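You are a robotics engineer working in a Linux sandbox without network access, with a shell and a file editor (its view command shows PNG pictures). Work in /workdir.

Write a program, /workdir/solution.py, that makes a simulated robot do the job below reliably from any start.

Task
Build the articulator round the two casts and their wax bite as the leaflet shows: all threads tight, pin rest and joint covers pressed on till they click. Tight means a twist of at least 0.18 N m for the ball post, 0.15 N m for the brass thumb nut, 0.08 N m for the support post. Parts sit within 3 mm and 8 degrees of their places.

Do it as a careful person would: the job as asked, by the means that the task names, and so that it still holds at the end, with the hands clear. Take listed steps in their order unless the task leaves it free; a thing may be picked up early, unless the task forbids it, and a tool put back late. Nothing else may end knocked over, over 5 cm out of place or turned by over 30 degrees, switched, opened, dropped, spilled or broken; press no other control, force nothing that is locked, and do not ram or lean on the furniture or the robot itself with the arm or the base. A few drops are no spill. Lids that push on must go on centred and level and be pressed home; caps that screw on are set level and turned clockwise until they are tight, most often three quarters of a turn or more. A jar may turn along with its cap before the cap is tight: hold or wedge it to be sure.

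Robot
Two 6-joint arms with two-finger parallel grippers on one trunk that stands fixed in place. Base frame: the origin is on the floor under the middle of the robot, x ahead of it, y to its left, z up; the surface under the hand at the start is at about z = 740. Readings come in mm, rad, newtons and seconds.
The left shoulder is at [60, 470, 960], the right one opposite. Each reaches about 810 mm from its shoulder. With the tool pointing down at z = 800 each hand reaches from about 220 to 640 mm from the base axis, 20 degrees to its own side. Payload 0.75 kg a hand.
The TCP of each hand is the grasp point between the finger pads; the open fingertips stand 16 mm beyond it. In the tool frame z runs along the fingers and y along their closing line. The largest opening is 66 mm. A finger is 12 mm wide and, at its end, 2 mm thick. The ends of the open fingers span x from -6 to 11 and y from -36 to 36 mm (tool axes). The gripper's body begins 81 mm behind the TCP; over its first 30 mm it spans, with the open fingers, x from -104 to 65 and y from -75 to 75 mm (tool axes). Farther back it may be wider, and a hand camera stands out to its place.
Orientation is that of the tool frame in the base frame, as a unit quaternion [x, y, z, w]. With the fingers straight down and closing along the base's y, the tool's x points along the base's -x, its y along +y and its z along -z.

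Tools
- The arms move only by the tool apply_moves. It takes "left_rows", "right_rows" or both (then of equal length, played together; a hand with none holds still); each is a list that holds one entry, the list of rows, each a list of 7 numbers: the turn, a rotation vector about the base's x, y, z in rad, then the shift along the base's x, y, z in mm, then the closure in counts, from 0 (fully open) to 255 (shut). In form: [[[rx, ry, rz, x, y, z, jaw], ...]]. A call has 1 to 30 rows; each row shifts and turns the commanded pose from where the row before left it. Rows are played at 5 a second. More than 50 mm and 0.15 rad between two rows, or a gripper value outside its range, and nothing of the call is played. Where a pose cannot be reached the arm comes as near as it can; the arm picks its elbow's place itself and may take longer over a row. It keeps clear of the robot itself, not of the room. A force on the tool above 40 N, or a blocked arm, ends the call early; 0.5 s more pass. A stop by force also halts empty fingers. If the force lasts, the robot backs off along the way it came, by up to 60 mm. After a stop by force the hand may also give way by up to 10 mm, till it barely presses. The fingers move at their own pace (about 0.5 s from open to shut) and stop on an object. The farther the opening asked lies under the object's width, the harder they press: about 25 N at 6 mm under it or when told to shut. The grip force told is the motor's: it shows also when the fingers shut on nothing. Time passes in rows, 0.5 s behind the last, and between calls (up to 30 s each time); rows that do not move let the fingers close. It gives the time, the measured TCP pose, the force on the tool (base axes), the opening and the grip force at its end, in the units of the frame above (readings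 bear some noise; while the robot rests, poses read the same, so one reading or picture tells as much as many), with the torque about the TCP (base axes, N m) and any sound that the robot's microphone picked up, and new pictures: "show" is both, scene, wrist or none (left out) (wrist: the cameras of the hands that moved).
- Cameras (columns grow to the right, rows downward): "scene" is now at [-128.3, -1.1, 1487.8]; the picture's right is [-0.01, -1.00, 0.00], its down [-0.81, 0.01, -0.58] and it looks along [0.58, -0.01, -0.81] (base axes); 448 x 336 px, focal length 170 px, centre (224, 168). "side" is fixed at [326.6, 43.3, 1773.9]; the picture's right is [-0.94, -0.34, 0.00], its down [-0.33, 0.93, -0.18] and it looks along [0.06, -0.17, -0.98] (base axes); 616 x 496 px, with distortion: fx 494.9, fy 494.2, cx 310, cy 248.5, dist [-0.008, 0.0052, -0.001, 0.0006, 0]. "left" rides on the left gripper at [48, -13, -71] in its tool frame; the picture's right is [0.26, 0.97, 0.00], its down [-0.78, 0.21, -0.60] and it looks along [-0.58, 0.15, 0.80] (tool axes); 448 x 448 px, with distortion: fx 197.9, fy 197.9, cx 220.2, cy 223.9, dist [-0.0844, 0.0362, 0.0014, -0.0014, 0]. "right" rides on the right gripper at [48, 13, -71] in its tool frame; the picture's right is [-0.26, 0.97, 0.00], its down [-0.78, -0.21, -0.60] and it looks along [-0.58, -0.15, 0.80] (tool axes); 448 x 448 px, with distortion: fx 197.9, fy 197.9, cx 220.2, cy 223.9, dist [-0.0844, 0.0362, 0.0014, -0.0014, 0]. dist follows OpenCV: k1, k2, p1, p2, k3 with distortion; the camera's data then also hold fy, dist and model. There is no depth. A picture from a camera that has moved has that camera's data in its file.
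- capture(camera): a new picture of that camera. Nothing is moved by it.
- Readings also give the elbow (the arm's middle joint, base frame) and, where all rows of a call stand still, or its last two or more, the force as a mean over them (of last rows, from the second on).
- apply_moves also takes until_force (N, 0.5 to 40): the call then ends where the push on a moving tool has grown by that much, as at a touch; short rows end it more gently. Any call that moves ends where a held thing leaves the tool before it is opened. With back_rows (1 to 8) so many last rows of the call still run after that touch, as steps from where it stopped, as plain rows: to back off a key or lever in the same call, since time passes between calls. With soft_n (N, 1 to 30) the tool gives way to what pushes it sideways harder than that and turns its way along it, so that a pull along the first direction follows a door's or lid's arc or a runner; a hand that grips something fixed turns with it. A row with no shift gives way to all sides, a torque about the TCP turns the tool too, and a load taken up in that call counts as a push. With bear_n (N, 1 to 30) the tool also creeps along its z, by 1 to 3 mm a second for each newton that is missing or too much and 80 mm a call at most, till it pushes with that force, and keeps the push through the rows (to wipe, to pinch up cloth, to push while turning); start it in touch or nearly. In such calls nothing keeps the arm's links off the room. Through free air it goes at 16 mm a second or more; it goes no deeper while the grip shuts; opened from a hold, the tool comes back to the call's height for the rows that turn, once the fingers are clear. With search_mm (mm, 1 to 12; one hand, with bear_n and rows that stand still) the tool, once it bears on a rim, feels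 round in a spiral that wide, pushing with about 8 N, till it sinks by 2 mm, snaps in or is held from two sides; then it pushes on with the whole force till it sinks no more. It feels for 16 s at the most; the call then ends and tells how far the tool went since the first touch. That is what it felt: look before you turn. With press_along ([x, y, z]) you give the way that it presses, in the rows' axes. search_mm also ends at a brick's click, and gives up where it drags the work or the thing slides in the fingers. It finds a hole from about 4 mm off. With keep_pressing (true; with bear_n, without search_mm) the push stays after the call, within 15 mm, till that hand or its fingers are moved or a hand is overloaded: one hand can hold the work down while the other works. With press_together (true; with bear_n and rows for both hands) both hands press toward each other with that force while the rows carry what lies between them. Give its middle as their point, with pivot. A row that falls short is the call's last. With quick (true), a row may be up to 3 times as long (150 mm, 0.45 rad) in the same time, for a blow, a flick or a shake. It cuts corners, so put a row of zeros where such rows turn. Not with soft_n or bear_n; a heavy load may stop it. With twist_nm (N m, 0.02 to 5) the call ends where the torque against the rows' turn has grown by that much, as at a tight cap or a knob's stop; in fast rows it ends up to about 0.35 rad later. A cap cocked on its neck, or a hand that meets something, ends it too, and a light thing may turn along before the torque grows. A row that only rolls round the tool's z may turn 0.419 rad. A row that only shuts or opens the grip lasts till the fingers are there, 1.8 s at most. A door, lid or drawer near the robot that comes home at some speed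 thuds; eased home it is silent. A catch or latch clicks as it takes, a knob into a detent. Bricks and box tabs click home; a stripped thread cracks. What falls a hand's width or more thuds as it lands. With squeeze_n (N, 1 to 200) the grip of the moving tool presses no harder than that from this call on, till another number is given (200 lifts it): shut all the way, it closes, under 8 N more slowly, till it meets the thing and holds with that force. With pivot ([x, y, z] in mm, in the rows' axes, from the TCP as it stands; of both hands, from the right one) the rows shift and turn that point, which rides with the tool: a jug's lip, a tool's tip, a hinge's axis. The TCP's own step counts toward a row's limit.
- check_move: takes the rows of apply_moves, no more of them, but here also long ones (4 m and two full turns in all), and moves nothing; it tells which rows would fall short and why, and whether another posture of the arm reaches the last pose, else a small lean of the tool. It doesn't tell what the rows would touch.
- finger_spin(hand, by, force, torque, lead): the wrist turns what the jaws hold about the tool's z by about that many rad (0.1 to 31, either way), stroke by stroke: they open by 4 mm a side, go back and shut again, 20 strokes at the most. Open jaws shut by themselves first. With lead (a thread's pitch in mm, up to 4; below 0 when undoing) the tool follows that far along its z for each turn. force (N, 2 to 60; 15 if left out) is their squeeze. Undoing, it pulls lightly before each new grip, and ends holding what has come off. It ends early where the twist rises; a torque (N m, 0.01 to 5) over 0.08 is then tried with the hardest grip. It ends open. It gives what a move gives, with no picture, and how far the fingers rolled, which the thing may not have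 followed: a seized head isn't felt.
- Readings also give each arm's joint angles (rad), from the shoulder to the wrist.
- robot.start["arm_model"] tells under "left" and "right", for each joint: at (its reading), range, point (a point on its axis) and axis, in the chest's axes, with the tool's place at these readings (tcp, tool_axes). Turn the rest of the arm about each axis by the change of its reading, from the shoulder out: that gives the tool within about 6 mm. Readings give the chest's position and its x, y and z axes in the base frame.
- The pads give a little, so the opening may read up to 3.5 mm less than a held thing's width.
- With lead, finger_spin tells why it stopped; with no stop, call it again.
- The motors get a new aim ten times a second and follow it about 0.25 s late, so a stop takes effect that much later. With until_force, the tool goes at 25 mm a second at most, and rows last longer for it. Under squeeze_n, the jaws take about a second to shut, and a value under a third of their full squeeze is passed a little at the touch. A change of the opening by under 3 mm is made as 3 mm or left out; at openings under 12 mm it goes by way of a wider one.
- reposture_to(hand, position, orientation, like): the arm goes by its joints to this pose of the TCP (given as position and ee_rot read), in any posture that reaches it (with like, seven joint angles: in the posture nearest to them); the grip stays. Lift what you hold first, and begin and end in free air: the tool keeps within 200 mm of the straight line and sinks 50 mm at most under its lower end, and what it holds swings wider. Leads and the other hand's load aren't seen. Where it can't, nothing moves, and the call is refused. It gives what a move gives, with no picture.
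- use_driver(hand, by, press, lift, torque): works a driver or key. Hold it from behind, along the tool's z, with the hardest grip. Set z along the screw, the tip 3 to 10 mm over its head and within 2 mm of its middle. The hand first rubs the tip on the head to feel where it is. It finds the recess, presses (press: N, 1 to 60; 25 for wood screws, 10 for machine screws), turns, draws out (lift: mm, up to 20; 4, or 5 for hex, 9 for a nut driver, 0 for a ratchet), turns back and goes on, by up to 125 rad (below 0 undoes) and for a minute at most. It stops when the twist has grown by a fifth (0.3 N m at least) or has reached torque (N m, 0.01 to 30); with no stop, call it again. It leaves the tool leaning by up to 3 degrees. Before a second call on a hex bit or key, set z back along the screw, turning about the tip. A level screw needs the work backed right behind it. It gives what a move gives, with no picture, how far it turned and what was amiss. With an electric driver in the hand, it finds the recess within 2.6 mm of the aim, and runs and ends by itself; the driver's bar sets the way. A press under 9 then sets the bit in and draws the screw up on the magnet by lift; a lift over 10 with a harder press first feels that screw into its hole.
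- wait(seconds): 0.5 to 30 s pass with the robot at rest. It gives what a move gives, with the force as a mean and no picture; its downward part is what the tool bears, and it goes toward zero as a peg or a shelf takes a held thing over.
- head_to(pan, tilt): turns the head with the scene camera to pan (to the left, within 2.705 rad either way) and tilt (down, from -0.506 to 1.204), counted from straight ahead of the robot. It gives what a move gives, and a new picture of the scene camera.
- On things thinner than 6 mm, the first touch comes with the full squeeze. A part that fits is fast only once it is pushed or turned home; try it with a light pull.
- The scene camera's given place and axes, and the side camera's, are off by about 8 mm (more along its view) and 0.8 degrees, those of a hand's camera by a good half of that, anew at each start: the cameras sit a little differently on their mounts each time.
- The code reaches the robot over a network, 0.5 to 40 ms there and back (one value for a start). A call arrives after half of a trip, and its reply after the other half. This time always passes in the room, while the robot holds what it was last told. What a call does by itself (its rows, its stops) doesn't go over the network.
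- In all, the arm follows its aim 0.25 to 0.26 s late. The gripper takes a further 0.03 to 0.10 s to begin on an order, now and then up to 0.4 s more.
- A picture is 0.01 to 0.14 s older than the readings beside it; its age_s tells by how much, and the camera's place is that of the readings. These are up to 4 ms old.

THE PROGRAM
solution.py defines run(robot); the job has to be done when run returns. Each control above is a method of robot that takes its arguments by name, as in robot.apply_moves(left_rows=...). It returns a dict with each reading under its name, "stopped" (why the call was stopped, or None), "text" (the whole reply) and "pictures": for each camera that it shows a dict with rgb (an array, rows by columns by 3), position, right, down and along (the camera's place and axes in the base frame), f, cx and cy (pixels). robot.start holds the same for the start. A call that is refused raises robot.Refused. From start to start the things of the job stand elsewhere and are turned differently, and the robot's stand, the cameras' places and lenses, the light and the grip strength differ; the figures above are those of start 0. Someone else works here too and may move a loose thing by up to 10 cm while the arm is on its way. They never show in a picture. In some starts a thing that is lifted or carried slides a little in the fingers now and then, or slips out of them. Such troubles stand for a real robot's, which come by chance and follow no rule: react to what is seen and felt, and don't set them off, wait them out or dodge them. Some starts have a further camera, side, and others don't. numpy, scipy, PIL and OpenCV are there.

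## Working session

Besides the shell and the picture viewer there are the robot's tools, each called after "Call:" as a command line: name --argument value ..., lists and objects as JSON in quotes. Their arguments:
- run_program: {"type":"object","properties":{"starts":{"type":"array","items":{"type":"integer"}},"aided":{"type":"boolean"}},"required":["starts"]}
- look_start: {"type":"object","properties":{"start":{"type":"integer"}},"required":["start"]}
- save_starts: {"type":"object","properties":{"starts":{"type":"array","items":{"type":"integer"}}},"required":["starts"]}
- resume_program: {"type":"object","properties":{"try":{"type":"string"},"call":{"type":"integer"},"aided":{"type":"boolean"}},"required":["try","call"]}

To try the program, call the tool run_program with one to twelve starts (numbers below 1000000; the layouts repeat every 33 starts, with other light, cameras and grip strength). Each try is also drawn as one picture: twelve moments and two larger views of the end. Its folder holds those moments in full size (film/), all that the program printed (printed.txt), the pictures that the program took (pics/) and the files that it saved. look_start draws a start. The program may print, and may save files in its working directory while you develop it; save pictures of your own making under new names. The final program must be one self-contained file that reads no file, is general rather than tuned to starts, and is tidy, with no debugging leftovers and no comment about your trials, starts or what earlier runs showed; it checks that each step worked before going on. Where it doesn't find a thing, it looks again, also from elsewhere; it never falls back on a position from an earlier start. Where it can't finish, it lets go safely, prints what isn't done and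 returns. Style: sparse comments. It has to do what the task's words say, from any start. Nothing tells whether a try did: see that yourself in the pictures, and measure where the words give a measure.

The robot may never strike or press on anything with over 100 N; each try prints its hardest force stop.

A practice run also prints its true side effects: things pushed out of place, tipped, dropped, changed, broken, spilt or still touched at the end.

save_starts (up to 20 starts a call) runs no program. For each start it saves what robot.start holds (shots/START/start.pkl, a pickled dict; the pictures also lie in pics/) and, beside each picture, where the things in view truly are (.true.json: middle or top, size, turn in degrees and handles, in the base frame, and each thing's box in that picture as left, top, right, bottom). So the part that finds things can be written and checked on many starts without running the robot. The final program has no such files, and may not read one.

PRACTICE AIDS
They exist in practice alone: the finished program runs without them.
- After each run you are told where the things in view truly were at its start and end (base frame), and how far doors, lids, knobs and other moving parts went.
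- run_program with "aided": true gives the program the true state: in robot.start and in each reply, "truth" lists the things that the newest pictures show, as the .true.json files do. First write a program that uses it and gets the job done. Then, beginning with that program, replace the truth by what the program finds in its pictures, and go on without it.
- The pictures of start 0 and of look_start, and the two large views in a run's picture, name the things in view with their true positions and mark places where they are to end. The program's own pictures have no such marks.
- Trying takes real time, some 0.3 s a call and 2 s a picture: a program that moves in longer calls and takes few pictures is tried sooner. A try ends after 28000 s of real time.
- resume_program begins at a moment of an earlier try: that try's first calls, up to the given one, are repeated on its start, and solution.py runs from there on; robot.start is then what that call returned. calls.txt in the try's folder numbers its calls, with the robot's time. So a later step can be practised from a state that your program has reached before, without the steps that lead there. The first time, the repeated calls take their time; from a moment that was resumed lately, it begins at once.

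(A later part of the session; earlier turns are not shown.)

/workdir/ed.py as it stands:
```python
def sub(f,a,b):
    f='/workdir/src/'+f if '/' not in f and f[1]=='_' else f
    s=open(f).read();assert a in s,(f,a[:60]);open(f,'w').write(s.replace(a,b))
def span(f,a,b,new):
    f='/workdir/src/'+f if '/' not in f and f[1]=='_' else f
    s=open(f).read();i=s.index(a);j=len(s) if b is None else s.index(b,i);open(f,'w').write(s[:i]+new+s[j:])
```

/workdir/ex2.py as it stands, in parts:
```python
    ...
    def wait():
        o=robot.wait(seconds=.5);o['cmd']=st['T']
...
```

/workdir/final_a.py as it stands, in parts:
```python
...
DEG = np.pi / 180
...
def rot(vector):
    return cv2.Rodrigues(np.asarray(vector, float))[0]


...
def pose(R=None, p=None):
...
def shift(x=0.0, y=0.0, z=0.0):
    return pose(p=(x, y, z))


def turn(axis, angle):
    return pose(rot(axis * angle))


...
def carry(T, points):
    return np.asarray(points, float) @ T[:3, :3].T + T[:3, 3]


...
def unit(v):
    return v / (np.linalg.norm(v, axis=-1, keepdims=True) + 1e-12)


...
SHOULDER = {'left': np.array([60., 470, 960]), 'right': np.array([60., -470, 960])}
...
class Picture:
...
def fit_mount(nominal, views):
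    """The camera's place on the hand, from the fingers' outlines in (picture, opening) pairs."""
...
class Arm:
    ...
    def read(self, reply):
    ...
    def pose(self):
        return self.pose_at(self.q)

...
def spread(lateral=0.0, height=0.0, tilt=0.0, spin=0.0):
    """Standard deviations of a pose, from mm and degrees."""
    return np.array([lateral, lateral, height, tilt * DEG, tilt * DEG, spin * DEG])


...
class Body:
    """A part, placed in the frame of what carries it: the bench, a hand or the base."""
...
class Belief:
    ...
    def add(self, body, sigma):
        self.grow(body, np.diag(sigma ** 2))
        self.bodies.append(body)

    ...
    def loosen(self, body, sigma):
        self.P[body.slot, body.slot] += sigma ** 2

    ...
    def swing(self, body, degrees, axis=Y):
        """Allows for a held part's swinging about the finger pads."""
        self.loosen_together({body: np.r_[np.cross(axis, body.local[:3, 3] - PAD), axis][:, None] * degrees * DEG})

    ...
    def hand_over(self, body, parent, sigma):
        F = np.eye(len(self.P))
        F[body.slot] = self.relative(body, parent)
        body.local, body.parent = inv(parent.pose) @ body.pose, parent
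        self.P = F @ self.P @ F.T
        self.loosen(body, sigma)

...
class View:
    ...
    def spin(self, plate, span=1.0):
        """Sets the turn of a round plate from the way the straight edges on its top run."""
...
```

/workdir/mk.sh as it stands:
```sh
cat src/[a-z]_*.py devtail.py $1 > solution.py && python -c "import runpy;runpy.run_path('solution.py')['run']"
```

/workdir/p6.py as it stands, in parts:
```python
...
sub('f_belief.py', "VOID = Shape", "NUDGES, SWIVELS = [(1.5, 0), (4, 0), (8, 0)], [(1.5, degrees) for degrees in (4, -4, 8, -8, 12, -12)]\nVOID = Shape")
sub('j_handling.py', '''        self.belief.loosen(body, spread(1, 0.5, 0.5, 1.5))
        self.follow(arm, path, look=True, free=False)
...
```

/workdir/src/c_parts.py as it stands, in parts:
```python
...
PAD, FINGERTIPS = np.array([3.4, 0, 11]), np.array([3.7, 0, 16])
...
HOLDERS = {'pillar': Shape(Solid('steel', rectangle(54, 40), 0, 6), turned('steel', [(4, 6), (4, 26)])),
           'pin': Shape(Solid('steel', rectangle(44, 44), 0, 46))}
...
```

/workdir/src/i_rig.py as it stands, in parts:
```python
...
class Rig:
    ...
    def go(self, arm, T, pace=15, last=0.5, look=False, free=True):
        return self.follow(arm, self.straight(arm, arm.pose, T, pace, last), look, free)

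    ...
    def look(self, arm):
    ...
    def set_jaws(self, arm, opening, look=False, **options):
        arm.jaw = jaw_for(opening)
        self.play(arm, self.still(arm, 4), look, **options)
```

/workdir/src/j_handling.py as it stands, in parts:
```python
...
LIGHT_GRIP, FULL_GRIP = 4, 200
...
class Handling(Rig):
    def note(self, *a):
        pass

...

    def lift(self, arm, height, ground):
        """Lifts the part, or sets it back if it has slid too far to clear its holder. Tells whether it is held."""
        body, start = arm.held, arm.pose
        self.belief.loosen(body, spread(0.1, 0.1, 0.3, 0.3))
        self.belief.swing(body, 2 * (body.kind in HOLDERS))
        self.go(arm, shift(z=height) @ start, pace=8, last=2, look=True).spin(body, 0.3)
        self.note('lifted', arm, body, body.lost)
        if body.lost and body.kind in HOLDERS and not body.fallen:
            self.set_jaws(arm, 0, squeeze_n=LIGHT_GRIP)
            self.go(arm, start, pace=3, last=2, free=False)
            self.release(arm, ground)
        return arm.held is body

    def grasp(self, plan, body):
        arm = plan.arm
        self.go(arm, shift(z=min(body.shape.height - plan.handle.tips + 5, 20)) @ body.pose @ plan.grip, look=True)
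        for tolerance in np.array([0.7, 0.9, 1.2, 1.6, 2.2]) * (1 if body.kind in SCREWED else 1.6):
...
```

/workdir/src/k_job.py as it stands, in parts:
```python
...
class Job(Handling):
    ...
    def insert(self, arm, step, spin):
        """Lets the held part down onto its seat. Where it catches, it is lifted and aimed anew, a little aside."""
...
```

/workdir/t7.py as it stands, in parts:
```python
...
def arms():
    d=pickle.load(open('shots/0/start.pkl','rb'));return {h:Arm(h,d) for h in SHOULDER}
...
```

```bash
cd /workdir; python - <<'E'
import cv2,numpy as np,glob,os
d='runs/052_start201/pics/'
out=[]
for n in ['846_right','850_left','852_left','853_left','854_left','869_left','873_left','937_left']:
    a=cv2.imread(d+n+'.png')[::-1,::-1].copy();cv2.putText(a,n,(5,20),0,.6,(0,255,255),2);out.append(a)
cv2.imwrite('v/a.png',np.vstack([np.hstack(out[i:i+4]) for i in range(0,len(out),4)]))
E
awk '$2>1835 && $2<1900' runs/052_start201/calls.txt | cut -c1-80 | tr '\n' ';'
```

```text
766 1835.4 s apply_moves;767 1836.5 s apply_moves;768 1837.7 s apply_moves;769 1838.8 s apply_moves;770 1839.9 s apply_moves;771 1841.1 s apply_moves;772 1842.2 s apply_moves;773 1843.3 s apply_moves;774 1844.5 s apply_moves;775 1846.0 s apply_moves;776 1847.5 s apply_moves;777 1849.7 s apply_moves;778 1851.0 s reposture_to;779 1855.8 s apply_moves;780 1856.5 s reposture_to;781 1861.7 s apply_moves;782 1864.2 s apply_moves;783 1866.8 s apply_moves;784 1868.3 s apply_moves;785 1871.3 s apply_moves;786 1872.9 s apply_moves;787 1877.8 s apply_moves;788 1879.3 s wait;789 1880.1 s reposture_to;790 1881.6 s apply_moves;791 1883.8 s apply_moves;792 1884.5 s reposture_to;793 1889.3 s apply_moves;794 1890.0 s reposture_to;795 1895.0 s apply_moves;796 1896.1 s reposture_to;
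```

View /workdir/v/a.png

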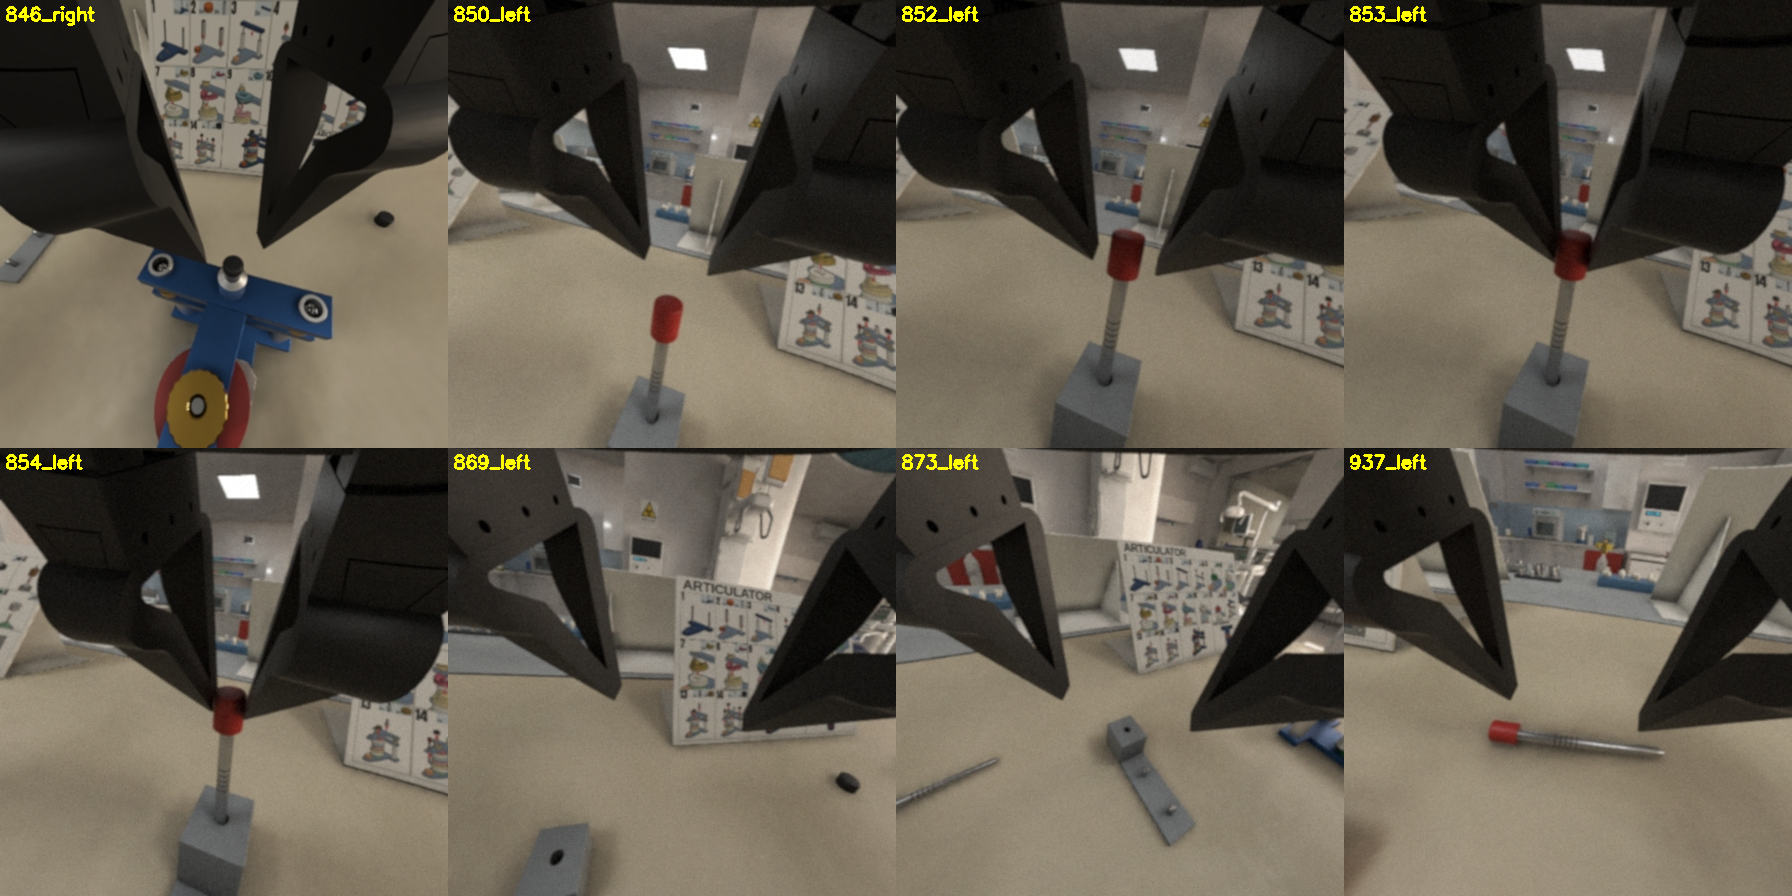

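```bash
cd /workdir; cat > solution.py <<'E'
def show(o):
    print(o['time'],o.get('stopped'),*[o['left_'+k] for k in ('position','ee_rot','ft_force','ft_torque','gripper_width','joint angles')])
def run(robot):
    print([l for l in robot.start['text'].split('\n') if not l.startswith(('time','left','right','chest','head'))])
    show(robot.start)
    for _ in range(2): show(robot.wait(seconds=1))
    for _ in range(4): show(robot.apply_moves(left_rows=[[[0,0,0,0,0,-4,255]]*3+[[0,0,0,0,0,0,255]]*2]))
E
```

```text
(no output)
```

Call:
resume_program --try "052_start201" --call 785

```text
start 201: the program ran to its end; ended at 1881 s after 6 calls; force stops 0; side effects: ar pin is still touched; picture: runs/053_start201/film.png
truly, at the start (base frame, mm): articulator base middle [493.0, -157.0, 794.0], turned -83.0 degrees; pillar middle [528.0, 185.0, 781.0], turned -90.0 degrees; pillar middle [476.0, 185.0, 781.0], turned -90.0 degrees; cross bar middle [392.0, 41.0, 746.0], turned -127.0 degrees; green mounting plate middle [372.0, -412.0, 747.0], turned -88.0 degrees; plaster block middle [557.0, -294.0, 751.0], turned -60.0 degrees; lower cast middle [469.0, -402.0, 752.0], turned -99.0 degrees; wax bite middle [362.0, -324.0, 745.0], turned -102.0 degrees; upper cast middle [443.0, -302.0, 754.0], turned -91.0 degrees; plaster block middle [506.0, -526.0, 751.0], turned -112.0 degrees; red mounting plate middle [552.0, -400.0, 756.0], turned -115.0 degrees; upper arm middle [579.0, 35.0, 751.0], turned -76.0 degrees; guide pin middle [579.0, 186.0, 812.0], turned -90.0 degrees; ball post middle [334.0, -59.0, 758.0], turned -92.0 degrees; ball post middle [359.0, -145.0, 758.0], turned -127.0 degrees; pin rest middle [354.0, -254.0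, 748.0], turned -101.0 degrees
truly, at the end (base frame, mm): articulator base middle [382.0, -135.0, 794.0], turned -98.0 degrees; pillar middle [440.0, -198.0, 790.0], turned 170.0 degrees; pillar middle [455.0, -89.0, 790.0], turned -159.0 degrees; cross bar middle [447.0, -143.0, 831.0], turned -98.0 degrees; green mounting plate middle [383.0, -135.0, 762.0], turned -99.0 degrees; plaster block middle [382.0, -134.0, 844.0], turned -99.0 degrees; lower cast middle [383.0, -135.0, 794.0], turned -101.0 degrees; wax bite middle [378.0, -134.0, 807.0], turned -100.0 degrees; upper cast middle [382.0, -135.0, 823.0], turned -99.0 degrees; plaster block middle [383.0, -135.0, 776.0], turned -100.0 degrees; red mounting plate middle [383.0, -134.0, 866.0], turned -99.0 degrees; upper arm middle [385.0, -133.0, 871.0], turned -99.0 degrees; guide pin middle [587.0, 182.0, 850.0], turned -95.0 degrees; ball post middle [440.0, -198.0, 855.0], turned -156.0 degrees; ball post middle [455.0, -89.0, 855.0], turned -123.0 degrees; pin rest middle [322.0, -126.0, 763.0], turned -164.0 degrees
[]
1871.3 None [572.6, 191.9, 882.9] [-0.001, 0.951, 0.041, 0.306] [16.6, -11.2, -23.5] [-0.45, -0.21, -0.22] 15.2 [0.637, 0.614, 0.0, 1.391, -0.634, 0.764, 1.023]
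1872.8 None [572.6, 191.9, 883.0] [-0.001, 0.951, 0.041, 0.306] [16.3, -10.7, -22.2] [-0.5, -0.2, -0.24] 15.2 [0.637, 0.614, 0.0, 1.391, -0.634, 0.764, 1.023]
1874.4 None [572.6, 191.9, 883.2] [-0.001, 0.951, 0.041, 0.306] [15.7, -9.9, -20.9] [-0.49, -0.19, -0.2] 15.2 [0.639, 0.614, 0.0, 1.391, -0.634, 0.766, 1.023]
1875.9 None [578.0, 188.4, 925.5] [-0.007, 0.94, 0.022, 0.34] [7.8, -5.4, -1.0] [0.11, 0.16, 0.15] 14.6 [0.641, 0.545, 0.0, 1.391, -0.656, 0.757, 1.037]
1877.4 None [578.5, 188.3, 922.5] [-0.009, 0.938, 0.018, 0.346] [6.0, -5.9, 0.2] [0.11, 0.16, 0.15] 14.6 [0.641, 0.545, 0.0, 1.407, -0.677, 0.735, 1.066]
1879.0 None [579.4, 188.1, 919.4] [-0.011, 0.935, 0.013, 0.354] [4.0, -4.3, 4.6] [0.07, 0.22, 0.14] 14.6 [0.639, 0.545, 0.0, 1.426, -0.707, 0.702, 1.103]
1880.5 None [581.3, 187.3, 919.7] [-0.01, 0.932, 0.009, 0.362] [3.2, -3.5, 8.3] [0.15, 0.21, 0.16] 14.6 [0.639, 0.545, 0.0, 1.435, -0.731, 0.682, 1.126]
```

```bash
cd /workdir; cat > ex17.py <<'E'
def main(robot):
    job=Job(robot);arm=job.arms['left'];arm.jaw=255
    out=unit((arm.pose[:3,3]-SHOULDER['left'])*(1,1,0));side=np.cross(Z,out)
    start=pose(rot(-side*3*DEG)@arm.pose[:3,:3],arm.pose[:3,3]+4*out-10*Z)
    def say(t): print(t,(arm.pose-start)[:3,3]@np.array([out,side,Z]).T,arm.force.round(),round(arm.width,1),end=' | ')
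    job.go(arm,start,pace=3,free=False);say('home');print()
    for o,s in [(0,0),(-3,0),(-6,0),(4,0),(0,4),(0,-4)]:
        S=pose(p=o*out+s*side)@start
        job.go(arm,S,pace=3,free=False)
        job.go(arm,shift(z=26)@S,pace=8,last=2,free=False);say(f'{o},{s} long')
        for _ in range(3):
            if (r:=(arm.pose-S)[2,3])<20: job.go(arm,shift(z=min(r+15,26))@S,pace=8,last=4,free=False);say('again')
        job.go(arm,start,pace=4,free=False);job.go(arm,start,pace=4,free=False);say('back');print()
E
sh mk.sh ex17.py
```

```text
(no output)
```

Call:
resume_program --try "052_start201" --call 785

```text
start 201: the program ran to its end; ended at 1942 s after 34 calls; force stops 0; side effects: ar pin is still touched; picture: runs/054_start201/film.png
truly, at the start (base frame, mm): articulator base middle [493.0, -157.0, 794.0], turned -83.0 degrees; pillar middle [528.0, 185.0, 781.0], turned -90.0 degrees; pillar middle [476.0, 185.0, 781.0], turned -90.0 degrees; cross bar middle [392.0, 41.0, 746.0], turned -127.0 degrees; green mounting plate middle [372.0, -412.0, 747.0], turned -88.0 degrees; plaster block middle [557.0, -294.0, 751.0], turned -60.0 degrees; lower cast middle [469.0, -402.0, 752.0], turned -99.0 degrees; wax bite middle [362.0, -324.0, 745.0], turned -102.0 degrees; upper cast middle [443.0, -302.0, 754.0], turned -91.0 degrees; plaster block middle [506.0, -526.0, 751.0], turned -112.0 degrees; red mounting plate middle [552.0, -400.0, 756.0], turned -115.0 degrees; upper arm middle [579.0, 35.0, 751.0], turned -76.0 degrees; guide pin middle [579.0, 186.0, 812.0], turned -90.0 degrees; ball post middle [334.0, -59.0, 758.0], turned -92.0 degrees; ball post middle [359.0, -145.0, 758.0], turned -127.0 degrees; pin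 rest middle [354.0, -254.0, 748.0], turned -101.0 degrees
truly, at the end (base frame, mm): articulator base middle [382.0, -135.0, 794.0], turned -98.0 degrees; pillar middle [440.0, -198.0, 790.0], turned 170.0 degrees; pillar middle [455.0, -89.0, 790.0], turned -159.0 degrees; cross bar middle [447.0, -143.0, 831.0], turned -98.0 degrees; plaster block middle [382.0, -134.0, 844.0], turned -99.0 degrees; lower cast middle [383.0, -135.0, 794.0], turned -101.0 degrees; red mounting plate middle [383.0, -134.0, 866.0], turned -99.0 degrees; upper arm middle [385.0, -133.0, 871.0], turned -99.0 degrees; guide pin middle [582.0, 186.0, 812.0], turned -95.0 degrees; ball post middle [440.0, -198.0, 855.0], turned -156.0 degrees; ball post middle [455.0, -89.0, 855.0], turned -123.0 degrees; pin rest middle [322.0, -126.0, 763.0], turned -164.0 degrees; brass thumb nut middle [383.0, -134.0, 877.0], turned -37.0 degrees; joint cover middle [623.0, -202.0, 748.0], turned -104.0 degrees; joint cover middle [638.0, -387.0, 748.0], turned -116.0 degrees; support post middle [448.0, -143.0, 890.0], turned -77.0 degrees
home [2.4 0.1 8.7] [ 1. -2.  9.] 14.6 | 
0,0 long [-0.1 -0.1 18.1] [-1. -0. -6.] 14.6 | again [ 0.1 -0.6 19.5] [-1.  0. -5.] 14.6 | again [ 0.1 -0.6 21.3] [ 2. -1. -4.] 14.6 | back [3.2 0.4 8.5] [-1.  1.  8.] 14.6 | 
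-3,0 long [-2.3 -1.8 18.2] [ 0.  0. -6.] 14.6 | again [-2.6 -1.9 19. ] [ 0.  1. -5.] 14.6 | again [-2.  -2.  21.6] [ 1. -2. -5.] 14.6 | back [ 2.2 -0.5  8.4] [-8.  5.  6.] 14.6 | 
-6,0 long [-5.3 -0.1  9.5] [ 11.  -6. -13.] 14.8 | again [-5.9 -0.6 10.1] [ 13.  -5. -14.] 14.8 | again [-5.9 -0.7 10.6] [  8.  -3. -14.] 14.8 | again [-6.1 -1.2 12.2] [ 18. -12.  -8.] 14.8 | back [3.8 0.8 9.5] [ 6. -5. 13.] 14.6 | 
4,0 long [ 4.2  0.  18.1] [-1.  0. -5.] 14.6 | again [ 4.9  0.3 20.3] [-3.  2. -5.] 14.6 | back [4.4 0.3 9.4] [ 6. -4. 13.] 14.6 | 
0,4 long [ 0.5  1.5 20.4] [-2.  2. -6.] 14.6 | back [3.1 0.7 9.2] [ 4. -1.  9.] 14.6 | 
0,-4 long [ 1.1 -3.3 20.2] [ 2. -1. -5.] 14.6 | back [3.5 0.4 8.8] [ 3. -1. 11.] 14.6 |
```

```bash
cd /workdir; cat > /tmp/e2.py <<'E'
import sys;sys.path.insert(0,'/workdir')
from ed import sub,span
span('j_handling.py','    def lift(','            self.set_jaws(arm, 0, squeeze_n=LIGHT_GRIP)','''    def lift(self, arm, height, ground):
        """Lifts the part, or sets it back if it doesn't come clear of its holder. Tells whether it is held."""
        body, start = arm.held, arm.pose
        racked = body.kind in HOLDERS and not body.fallen
        self.belief.loosen(body, spread(0.1, 0.1, 0.3, 0.3))
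        for _ in range(3):
            self.belief.swing(body, 2 * (body.kind in HOLDERS))
            self.go(arm, shift(z=height) @ start, pace=8, last=2, look=True, free=not racked).spin(body, 0.3)
            wedged = racked and (arm.pose - start)[2, 3] < height - 20
            self.note('WEDGED' if wedged else 'lifted', arm, body, body.lost, (arm.pose - start)[2, 3] - height)
            if not wedged:
                break
            start = pose(p=2.5 * unit(arm.force * (1, 1, 0))) @ start
            self.go(arm, start, pace=3, last=2, free=False)
        if racked and (wedged or body.lost):
''')
E
python /tmp/e2.py; cat > ex17.py <<'E'
def main(robot):
    job=Job(robot);arm=job.arms['left'];arm.jaw=255
    job.belief.add(Body('base',shift(382,-135,740)@turn(Z,-98*DEG)),spread(1,1,1,1))
    out=unit((arm.pose[:3,3]-SHOULDER['left'])*(1,1,0));side=np.cross(Z,out)
    start=pose(rot(-side*3*DEG)@arm.pose[:3,:3],arm.pose[:3,3]-2*out-1*Z)
    job.go(arm,start,pace=3,free=False)
    arm.mount=fit_mount(arm.mount,[(Picture(robot.capture(camera='left')['pictures']['left']),arm.width)])
    pin=Body('pin',pose(p=carry(arm.pose,PAD)-121*Z));job.belief.add(pin,spread(2,2,4,0))
    job.look(arm);job.look(arm);job.note('found',arm,pin,pin.lost)
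    job.belief.hand_over(pin,arm,spread(.05,.05,.1,.1));arm.held,arm.held_width=pin,arm.width
    print(job.lift(arm,60,Bench));print(open('dev.txt').read())
E
sh mk.sh ex17.py
```

```text
(no output)
```

Call:
resume_program --try "052_start201" --call 785

```text
start 201: the program ran to its end; ended at 1880 s after 7 calls; force stops 0; side effects: none; picture: runs/055_start201/film.png
truly, at the start (base frame, mm): articulator base middle [493.0, -157.0, 794.0], turned -83.0 degrees; pillar middle [528.0, 185.0, 781.0], turned -90.0 degrees; pillar middle [476.0, 185.0, 781.0], turned -90.0 degrees; cross bar middle [392.0, 41.0, 746.0], turned -127.0 degrees; green mounting plate middle [372.0, -412.0, 747.0], turned -88.0 degrees; plaster block middle [557.0, -294.0, 751.0], turned -60.0 degrees; lower cast middle [469.0, -402.0, 752.0], turned -99.0 degrees; wax bite middle [362.0, -324.0, 745.0], turned -102.0 degrees; upper cast middle [443.0, -302.0, 754.0], turned -91.0 degrees; plaster block middle [506.0, -526.0, 751.0], turned -112.0 degrees; red mounting plate middle [552.0, -400.0, 756.0], turned -115.0 degrees; upper arm middle [579.0, 35.0, 751.0], turned -76.0 degrees; guide pin middle [579.0, 186.0, 812.0], turned -90.0 degrees; ball post middle [334.0, -59.0, 758.0], turned -92.0 degrees; ball post middle [359.0, -145.0, 758.0], turned -127.0 degrees; pin rest middle [354.0, -254.0, 748.0], turned -101.0 degrees
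truly, at the end (base frame, mm): articulator base middle [382.0, -135.0, 794.0], turned -98.0 degrees; pillar middle [440.0, -198.0, 790.0], turned 170.0 degrees; pillar middle [455.0, -89.0, 790.0], turned -159.0 degrees; cross bar middle [447.0, -143.0, 831.0], turned -98.0 degrees; plaster block middle [382.0, -134.0, 844.0], turned -99.0 degrees; lower cast middle [383.0, -135.0, 794.0], turned -101.0 degrees; red mounting plate middle [383.0, -134.0, 866.0], turned -99.0 degrees; upper arm middle [385.0, -133.0, 871.0], turned -99.0 degrees; guide pin middle [582.0, 187.0, 812.0], turned -83.0 degrees; ball post middle [440.0, -198.0, 855.0], turned -156.0 degrees; ball post middle [455.0, -89.0, 855.0], turned -123.0 degrees; pin rest middle [322.0, -126.0, 763.0], turned -164.0 degrees; brass thumb nut middle [383.0, -134.0, 877.0], turned -37.0 degrees; joint cover middle [623.0, -202.0, 748.0], turned -104.0 degrees; joint cover middle [638.0, -387.0, 748.0], turned -116.0 degrees; support post middle [448.0, -143.0, 890.0], turned -77.0 degrees
       ~~~~~~~~~^^^^^^^^^^^^^^^^^^^^^^^^^^^^^^^^^^^^^^^^^^^^^^^^^^^^^^^^^^^^^
  File "solution.py", line 1553, in play
    self.let_slip(arm)
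    ~~~~~~~~~~~~~^^^^^
  File "solution.py", line 1567, in let_slip
    raise Trouble(f'the {body.kind} slipped out')
<run_path>.Trouble: the pin slipped out
```

```bash
cd /workdir; head -5 runs/055_start201/dev.txt | cut -c1-200; cp src_052/j_handling.py src/; cat > /tmp/e2.py <<'E'
import sys;sys.path.insert(0,'/workdir')
from ed import sub,span
span('j_handling.py','    def lift(','        self.belief.loosen(body, spread(0.1, 0.1, 0.3, 0.3))','''    def ease_out(self, arm):
        """Starts a part out of its holder, giving way sideways where it wedges. Returns the pose it rose from."""
        start = arm.pose
        for _ in range(4):
            self.go(arm, shift(z=24) @ start, pace=6, last=3, free=False)
            self.note('eased', arm, arm.held, (arm.pose - start)[2, 3])
            if (arm.pose - start)[2, 3] > 12:
                break
            start = pose(p=2.5 * unit(arm.force * (1, 1, 0))) @ start
            self.go(arm, start, pace=3, last=2, free=False)
        return start

    def lift(self, arm, height, ground):
        """Lifts the part, or sets it back if it has slid too far to clear its holder. Tells whether it is held."""
        body = arm.held
        racked = body.kind in HOLDERS and not body.fallen
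        start = self.ease_out(arm) if racked else arm.pose
''')
sub('j_handling.py','if body.lost and body.kind in HOLDERS and not body.fallen:','if body.lost and racked:')
E
python /tmp/e2.py; sh mk.sh ex17.py
```

```text
#5 1875s found pin fit 0.2 W[576.8 192.6 750.9] y0.0 t0.0 l w14.8 lean39 F[11. -6. -1.] True
  #6 apply_moves {'show': 'wrist'} STOP stopped in row 9 (left hand): the held thing left the tool; the commanded pose is now the measured one []
Traceback (most recent call last):
  File "solution.py", line 2575, in run
    try: main(robot)
```

Call:
resume_program --try "052_start201" --call 785

```text
start 201: the program ran to its end; ended at 1884 s after 9 calls; force stops 0; side effects: ar pin is still touched; picture: runs/056_start201/film.png
truly, at the start (base frame, mm): articulator base middle [493.0, -157.0, 794.0], turned -83.0 degrees; pillar middle [528.0, 185.0, 781.0], turned -90.0 degrees; pillar middle [476.0, 185.0, 781.0], turned -90.0 degrees; cross bar middle [392.0, 41.0, 746.0], turned -127.0 degrees; green mounting plate middle [372.0, -412.0, 747.0], turned -88.0 degrees; plaster block middle [557.0, -294.0, 751.0], turned -60.0 degrees; lower cast middle [469.0, -402.0, 752.0], turned -99.0 degrees; wax bite middle [362.0, -324.0, 745.0], turned -102.0 degrees; upper cast middle [443.0, -302.0, 754.0], turned -91.0 degrees; plaster block middle [506.0, -526.0, 751.0], turned -112.0 degrees; red mounting plate middle [552.0, -400.0, 756.0], turned -115.0 degrees; upper arm middle [579.0, 35.0, 751.0], turned -76.0 degrees; guide pin middle [579.0, 186.0, 812.0], turned -90.0 degrees; ball post middle [334.0, -59.0, 758.0], turned -92.0 degrees; ball post middle [359.0, -145.0, 758.0], turned -127.0 degrees; pin rest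 middle [354.0, -254.0, 748.0], turned -101.0 degrees
truly, at the end (base frame, mm): articulator base middle [382.0, -135.0, 794.0], turned -98.0 degrees; pillar middle [440.0, -198.0, 790.0], turned 170.0 degrees; pillar middle [455.0, -89.0, 790.0], turned -159.0 degrees; cross bar middle [447.0, -143.0, 831.0], turned -98.0 degrees; plaster block middle [382.0, -134.0, 844.0], turned -99.0 degrees; lower cast middle [383.0, -135.0, 794.0], turned -101.0 degrees; red mounting plate middle [383.0, -134.0, 866.0], turned -99.0 degrees; upper arm middle [385.0, -133.0, 871.0], turned -99.0 degrees; guide pin middle [581.0, 186.0, 864.0], turned -96.0 degrees; ball post middle [440.0, -198.0, 855.0], turned -156.0 degrees; ball post middle [455.0, -89.0, 855.0], turned -123.0 degrees; pin rest middle [322.0, -126.0, 763.0], turned -164.0 degrees; brass thumb nut middle [383.0, -134.0, 877.0], turned -37.0 degrees; joint cover middle [623.0, -202.0, 748.0], turned -104.0 degrees; joint cover middle [638.0, -387.0, 748.0], turned -116.0 degrees; support post middle [448.0, -143.0, 890.0], turned -77.0 degrees
True
#5 1875s found pin fit 0.15 W[576.8 192.6 750.9] y0.0 t0.0 l w14.8 lean39 F[11. -6. -1.] True
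#6 1878s eased pin fit 0.15 W[571.2 194.8 753.8] y0.1 t1.8 l w14.8 lean37 F[  9.  -5. -15.] 2.9
#8 1881s eased pin fit 0.15 W[576.4 191.3 767.7] y-0.1 t0.6 l w14.6 lean38 F[-2.  0. -6.] 16.8
#9 1884s lifted pin fit 0.81 W[577.6 191.2 801.2] y-0.2 t2.6 l w14.6 lean38 F[-2.  1. -5.] False
```

```bash
cd /workdir; python clean.py; python -c "import runpy;runpy.run_path('solution.py')['run']"; diff final_a.py solution.py; cp solution.py final_b.py; cp -r src src_057
```

```text
once: []
unused in grips {'upright'}
2486 lines; 0 over 120; 
1771a1772,1782
>     def ease_out(self, arm):
>         """Starts a part out of its holder, giving way sideways where it wedges. Returns the pose it rose from."""
>         start = arm.pose
>         for _ in range(4):
>             self.go(arm, shift(z=24) @ start, pace=6, last=3, free=False)
>             if (arm.pose - start)[2, 3] > 12:
>                 break
>             start = pose(p=2.5 * unit(arm.force * (1, 1, 0))) @ start
>             self.go(arm, start, pace=3, last=2, free=False)
>         return start
> 
1774c1785,1787
<         body, start = arm.held, arm.pose
---
>         body = arm.held
>         racked = body.kind in HOLDERS and not body.fallen
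>         start = self.ease_out(arm) if racked else arm.pose
1778c1791
<         if body.lost and body.kind in HOLDERS and not body.fallen:
---
>         if body.lost and racked:
```

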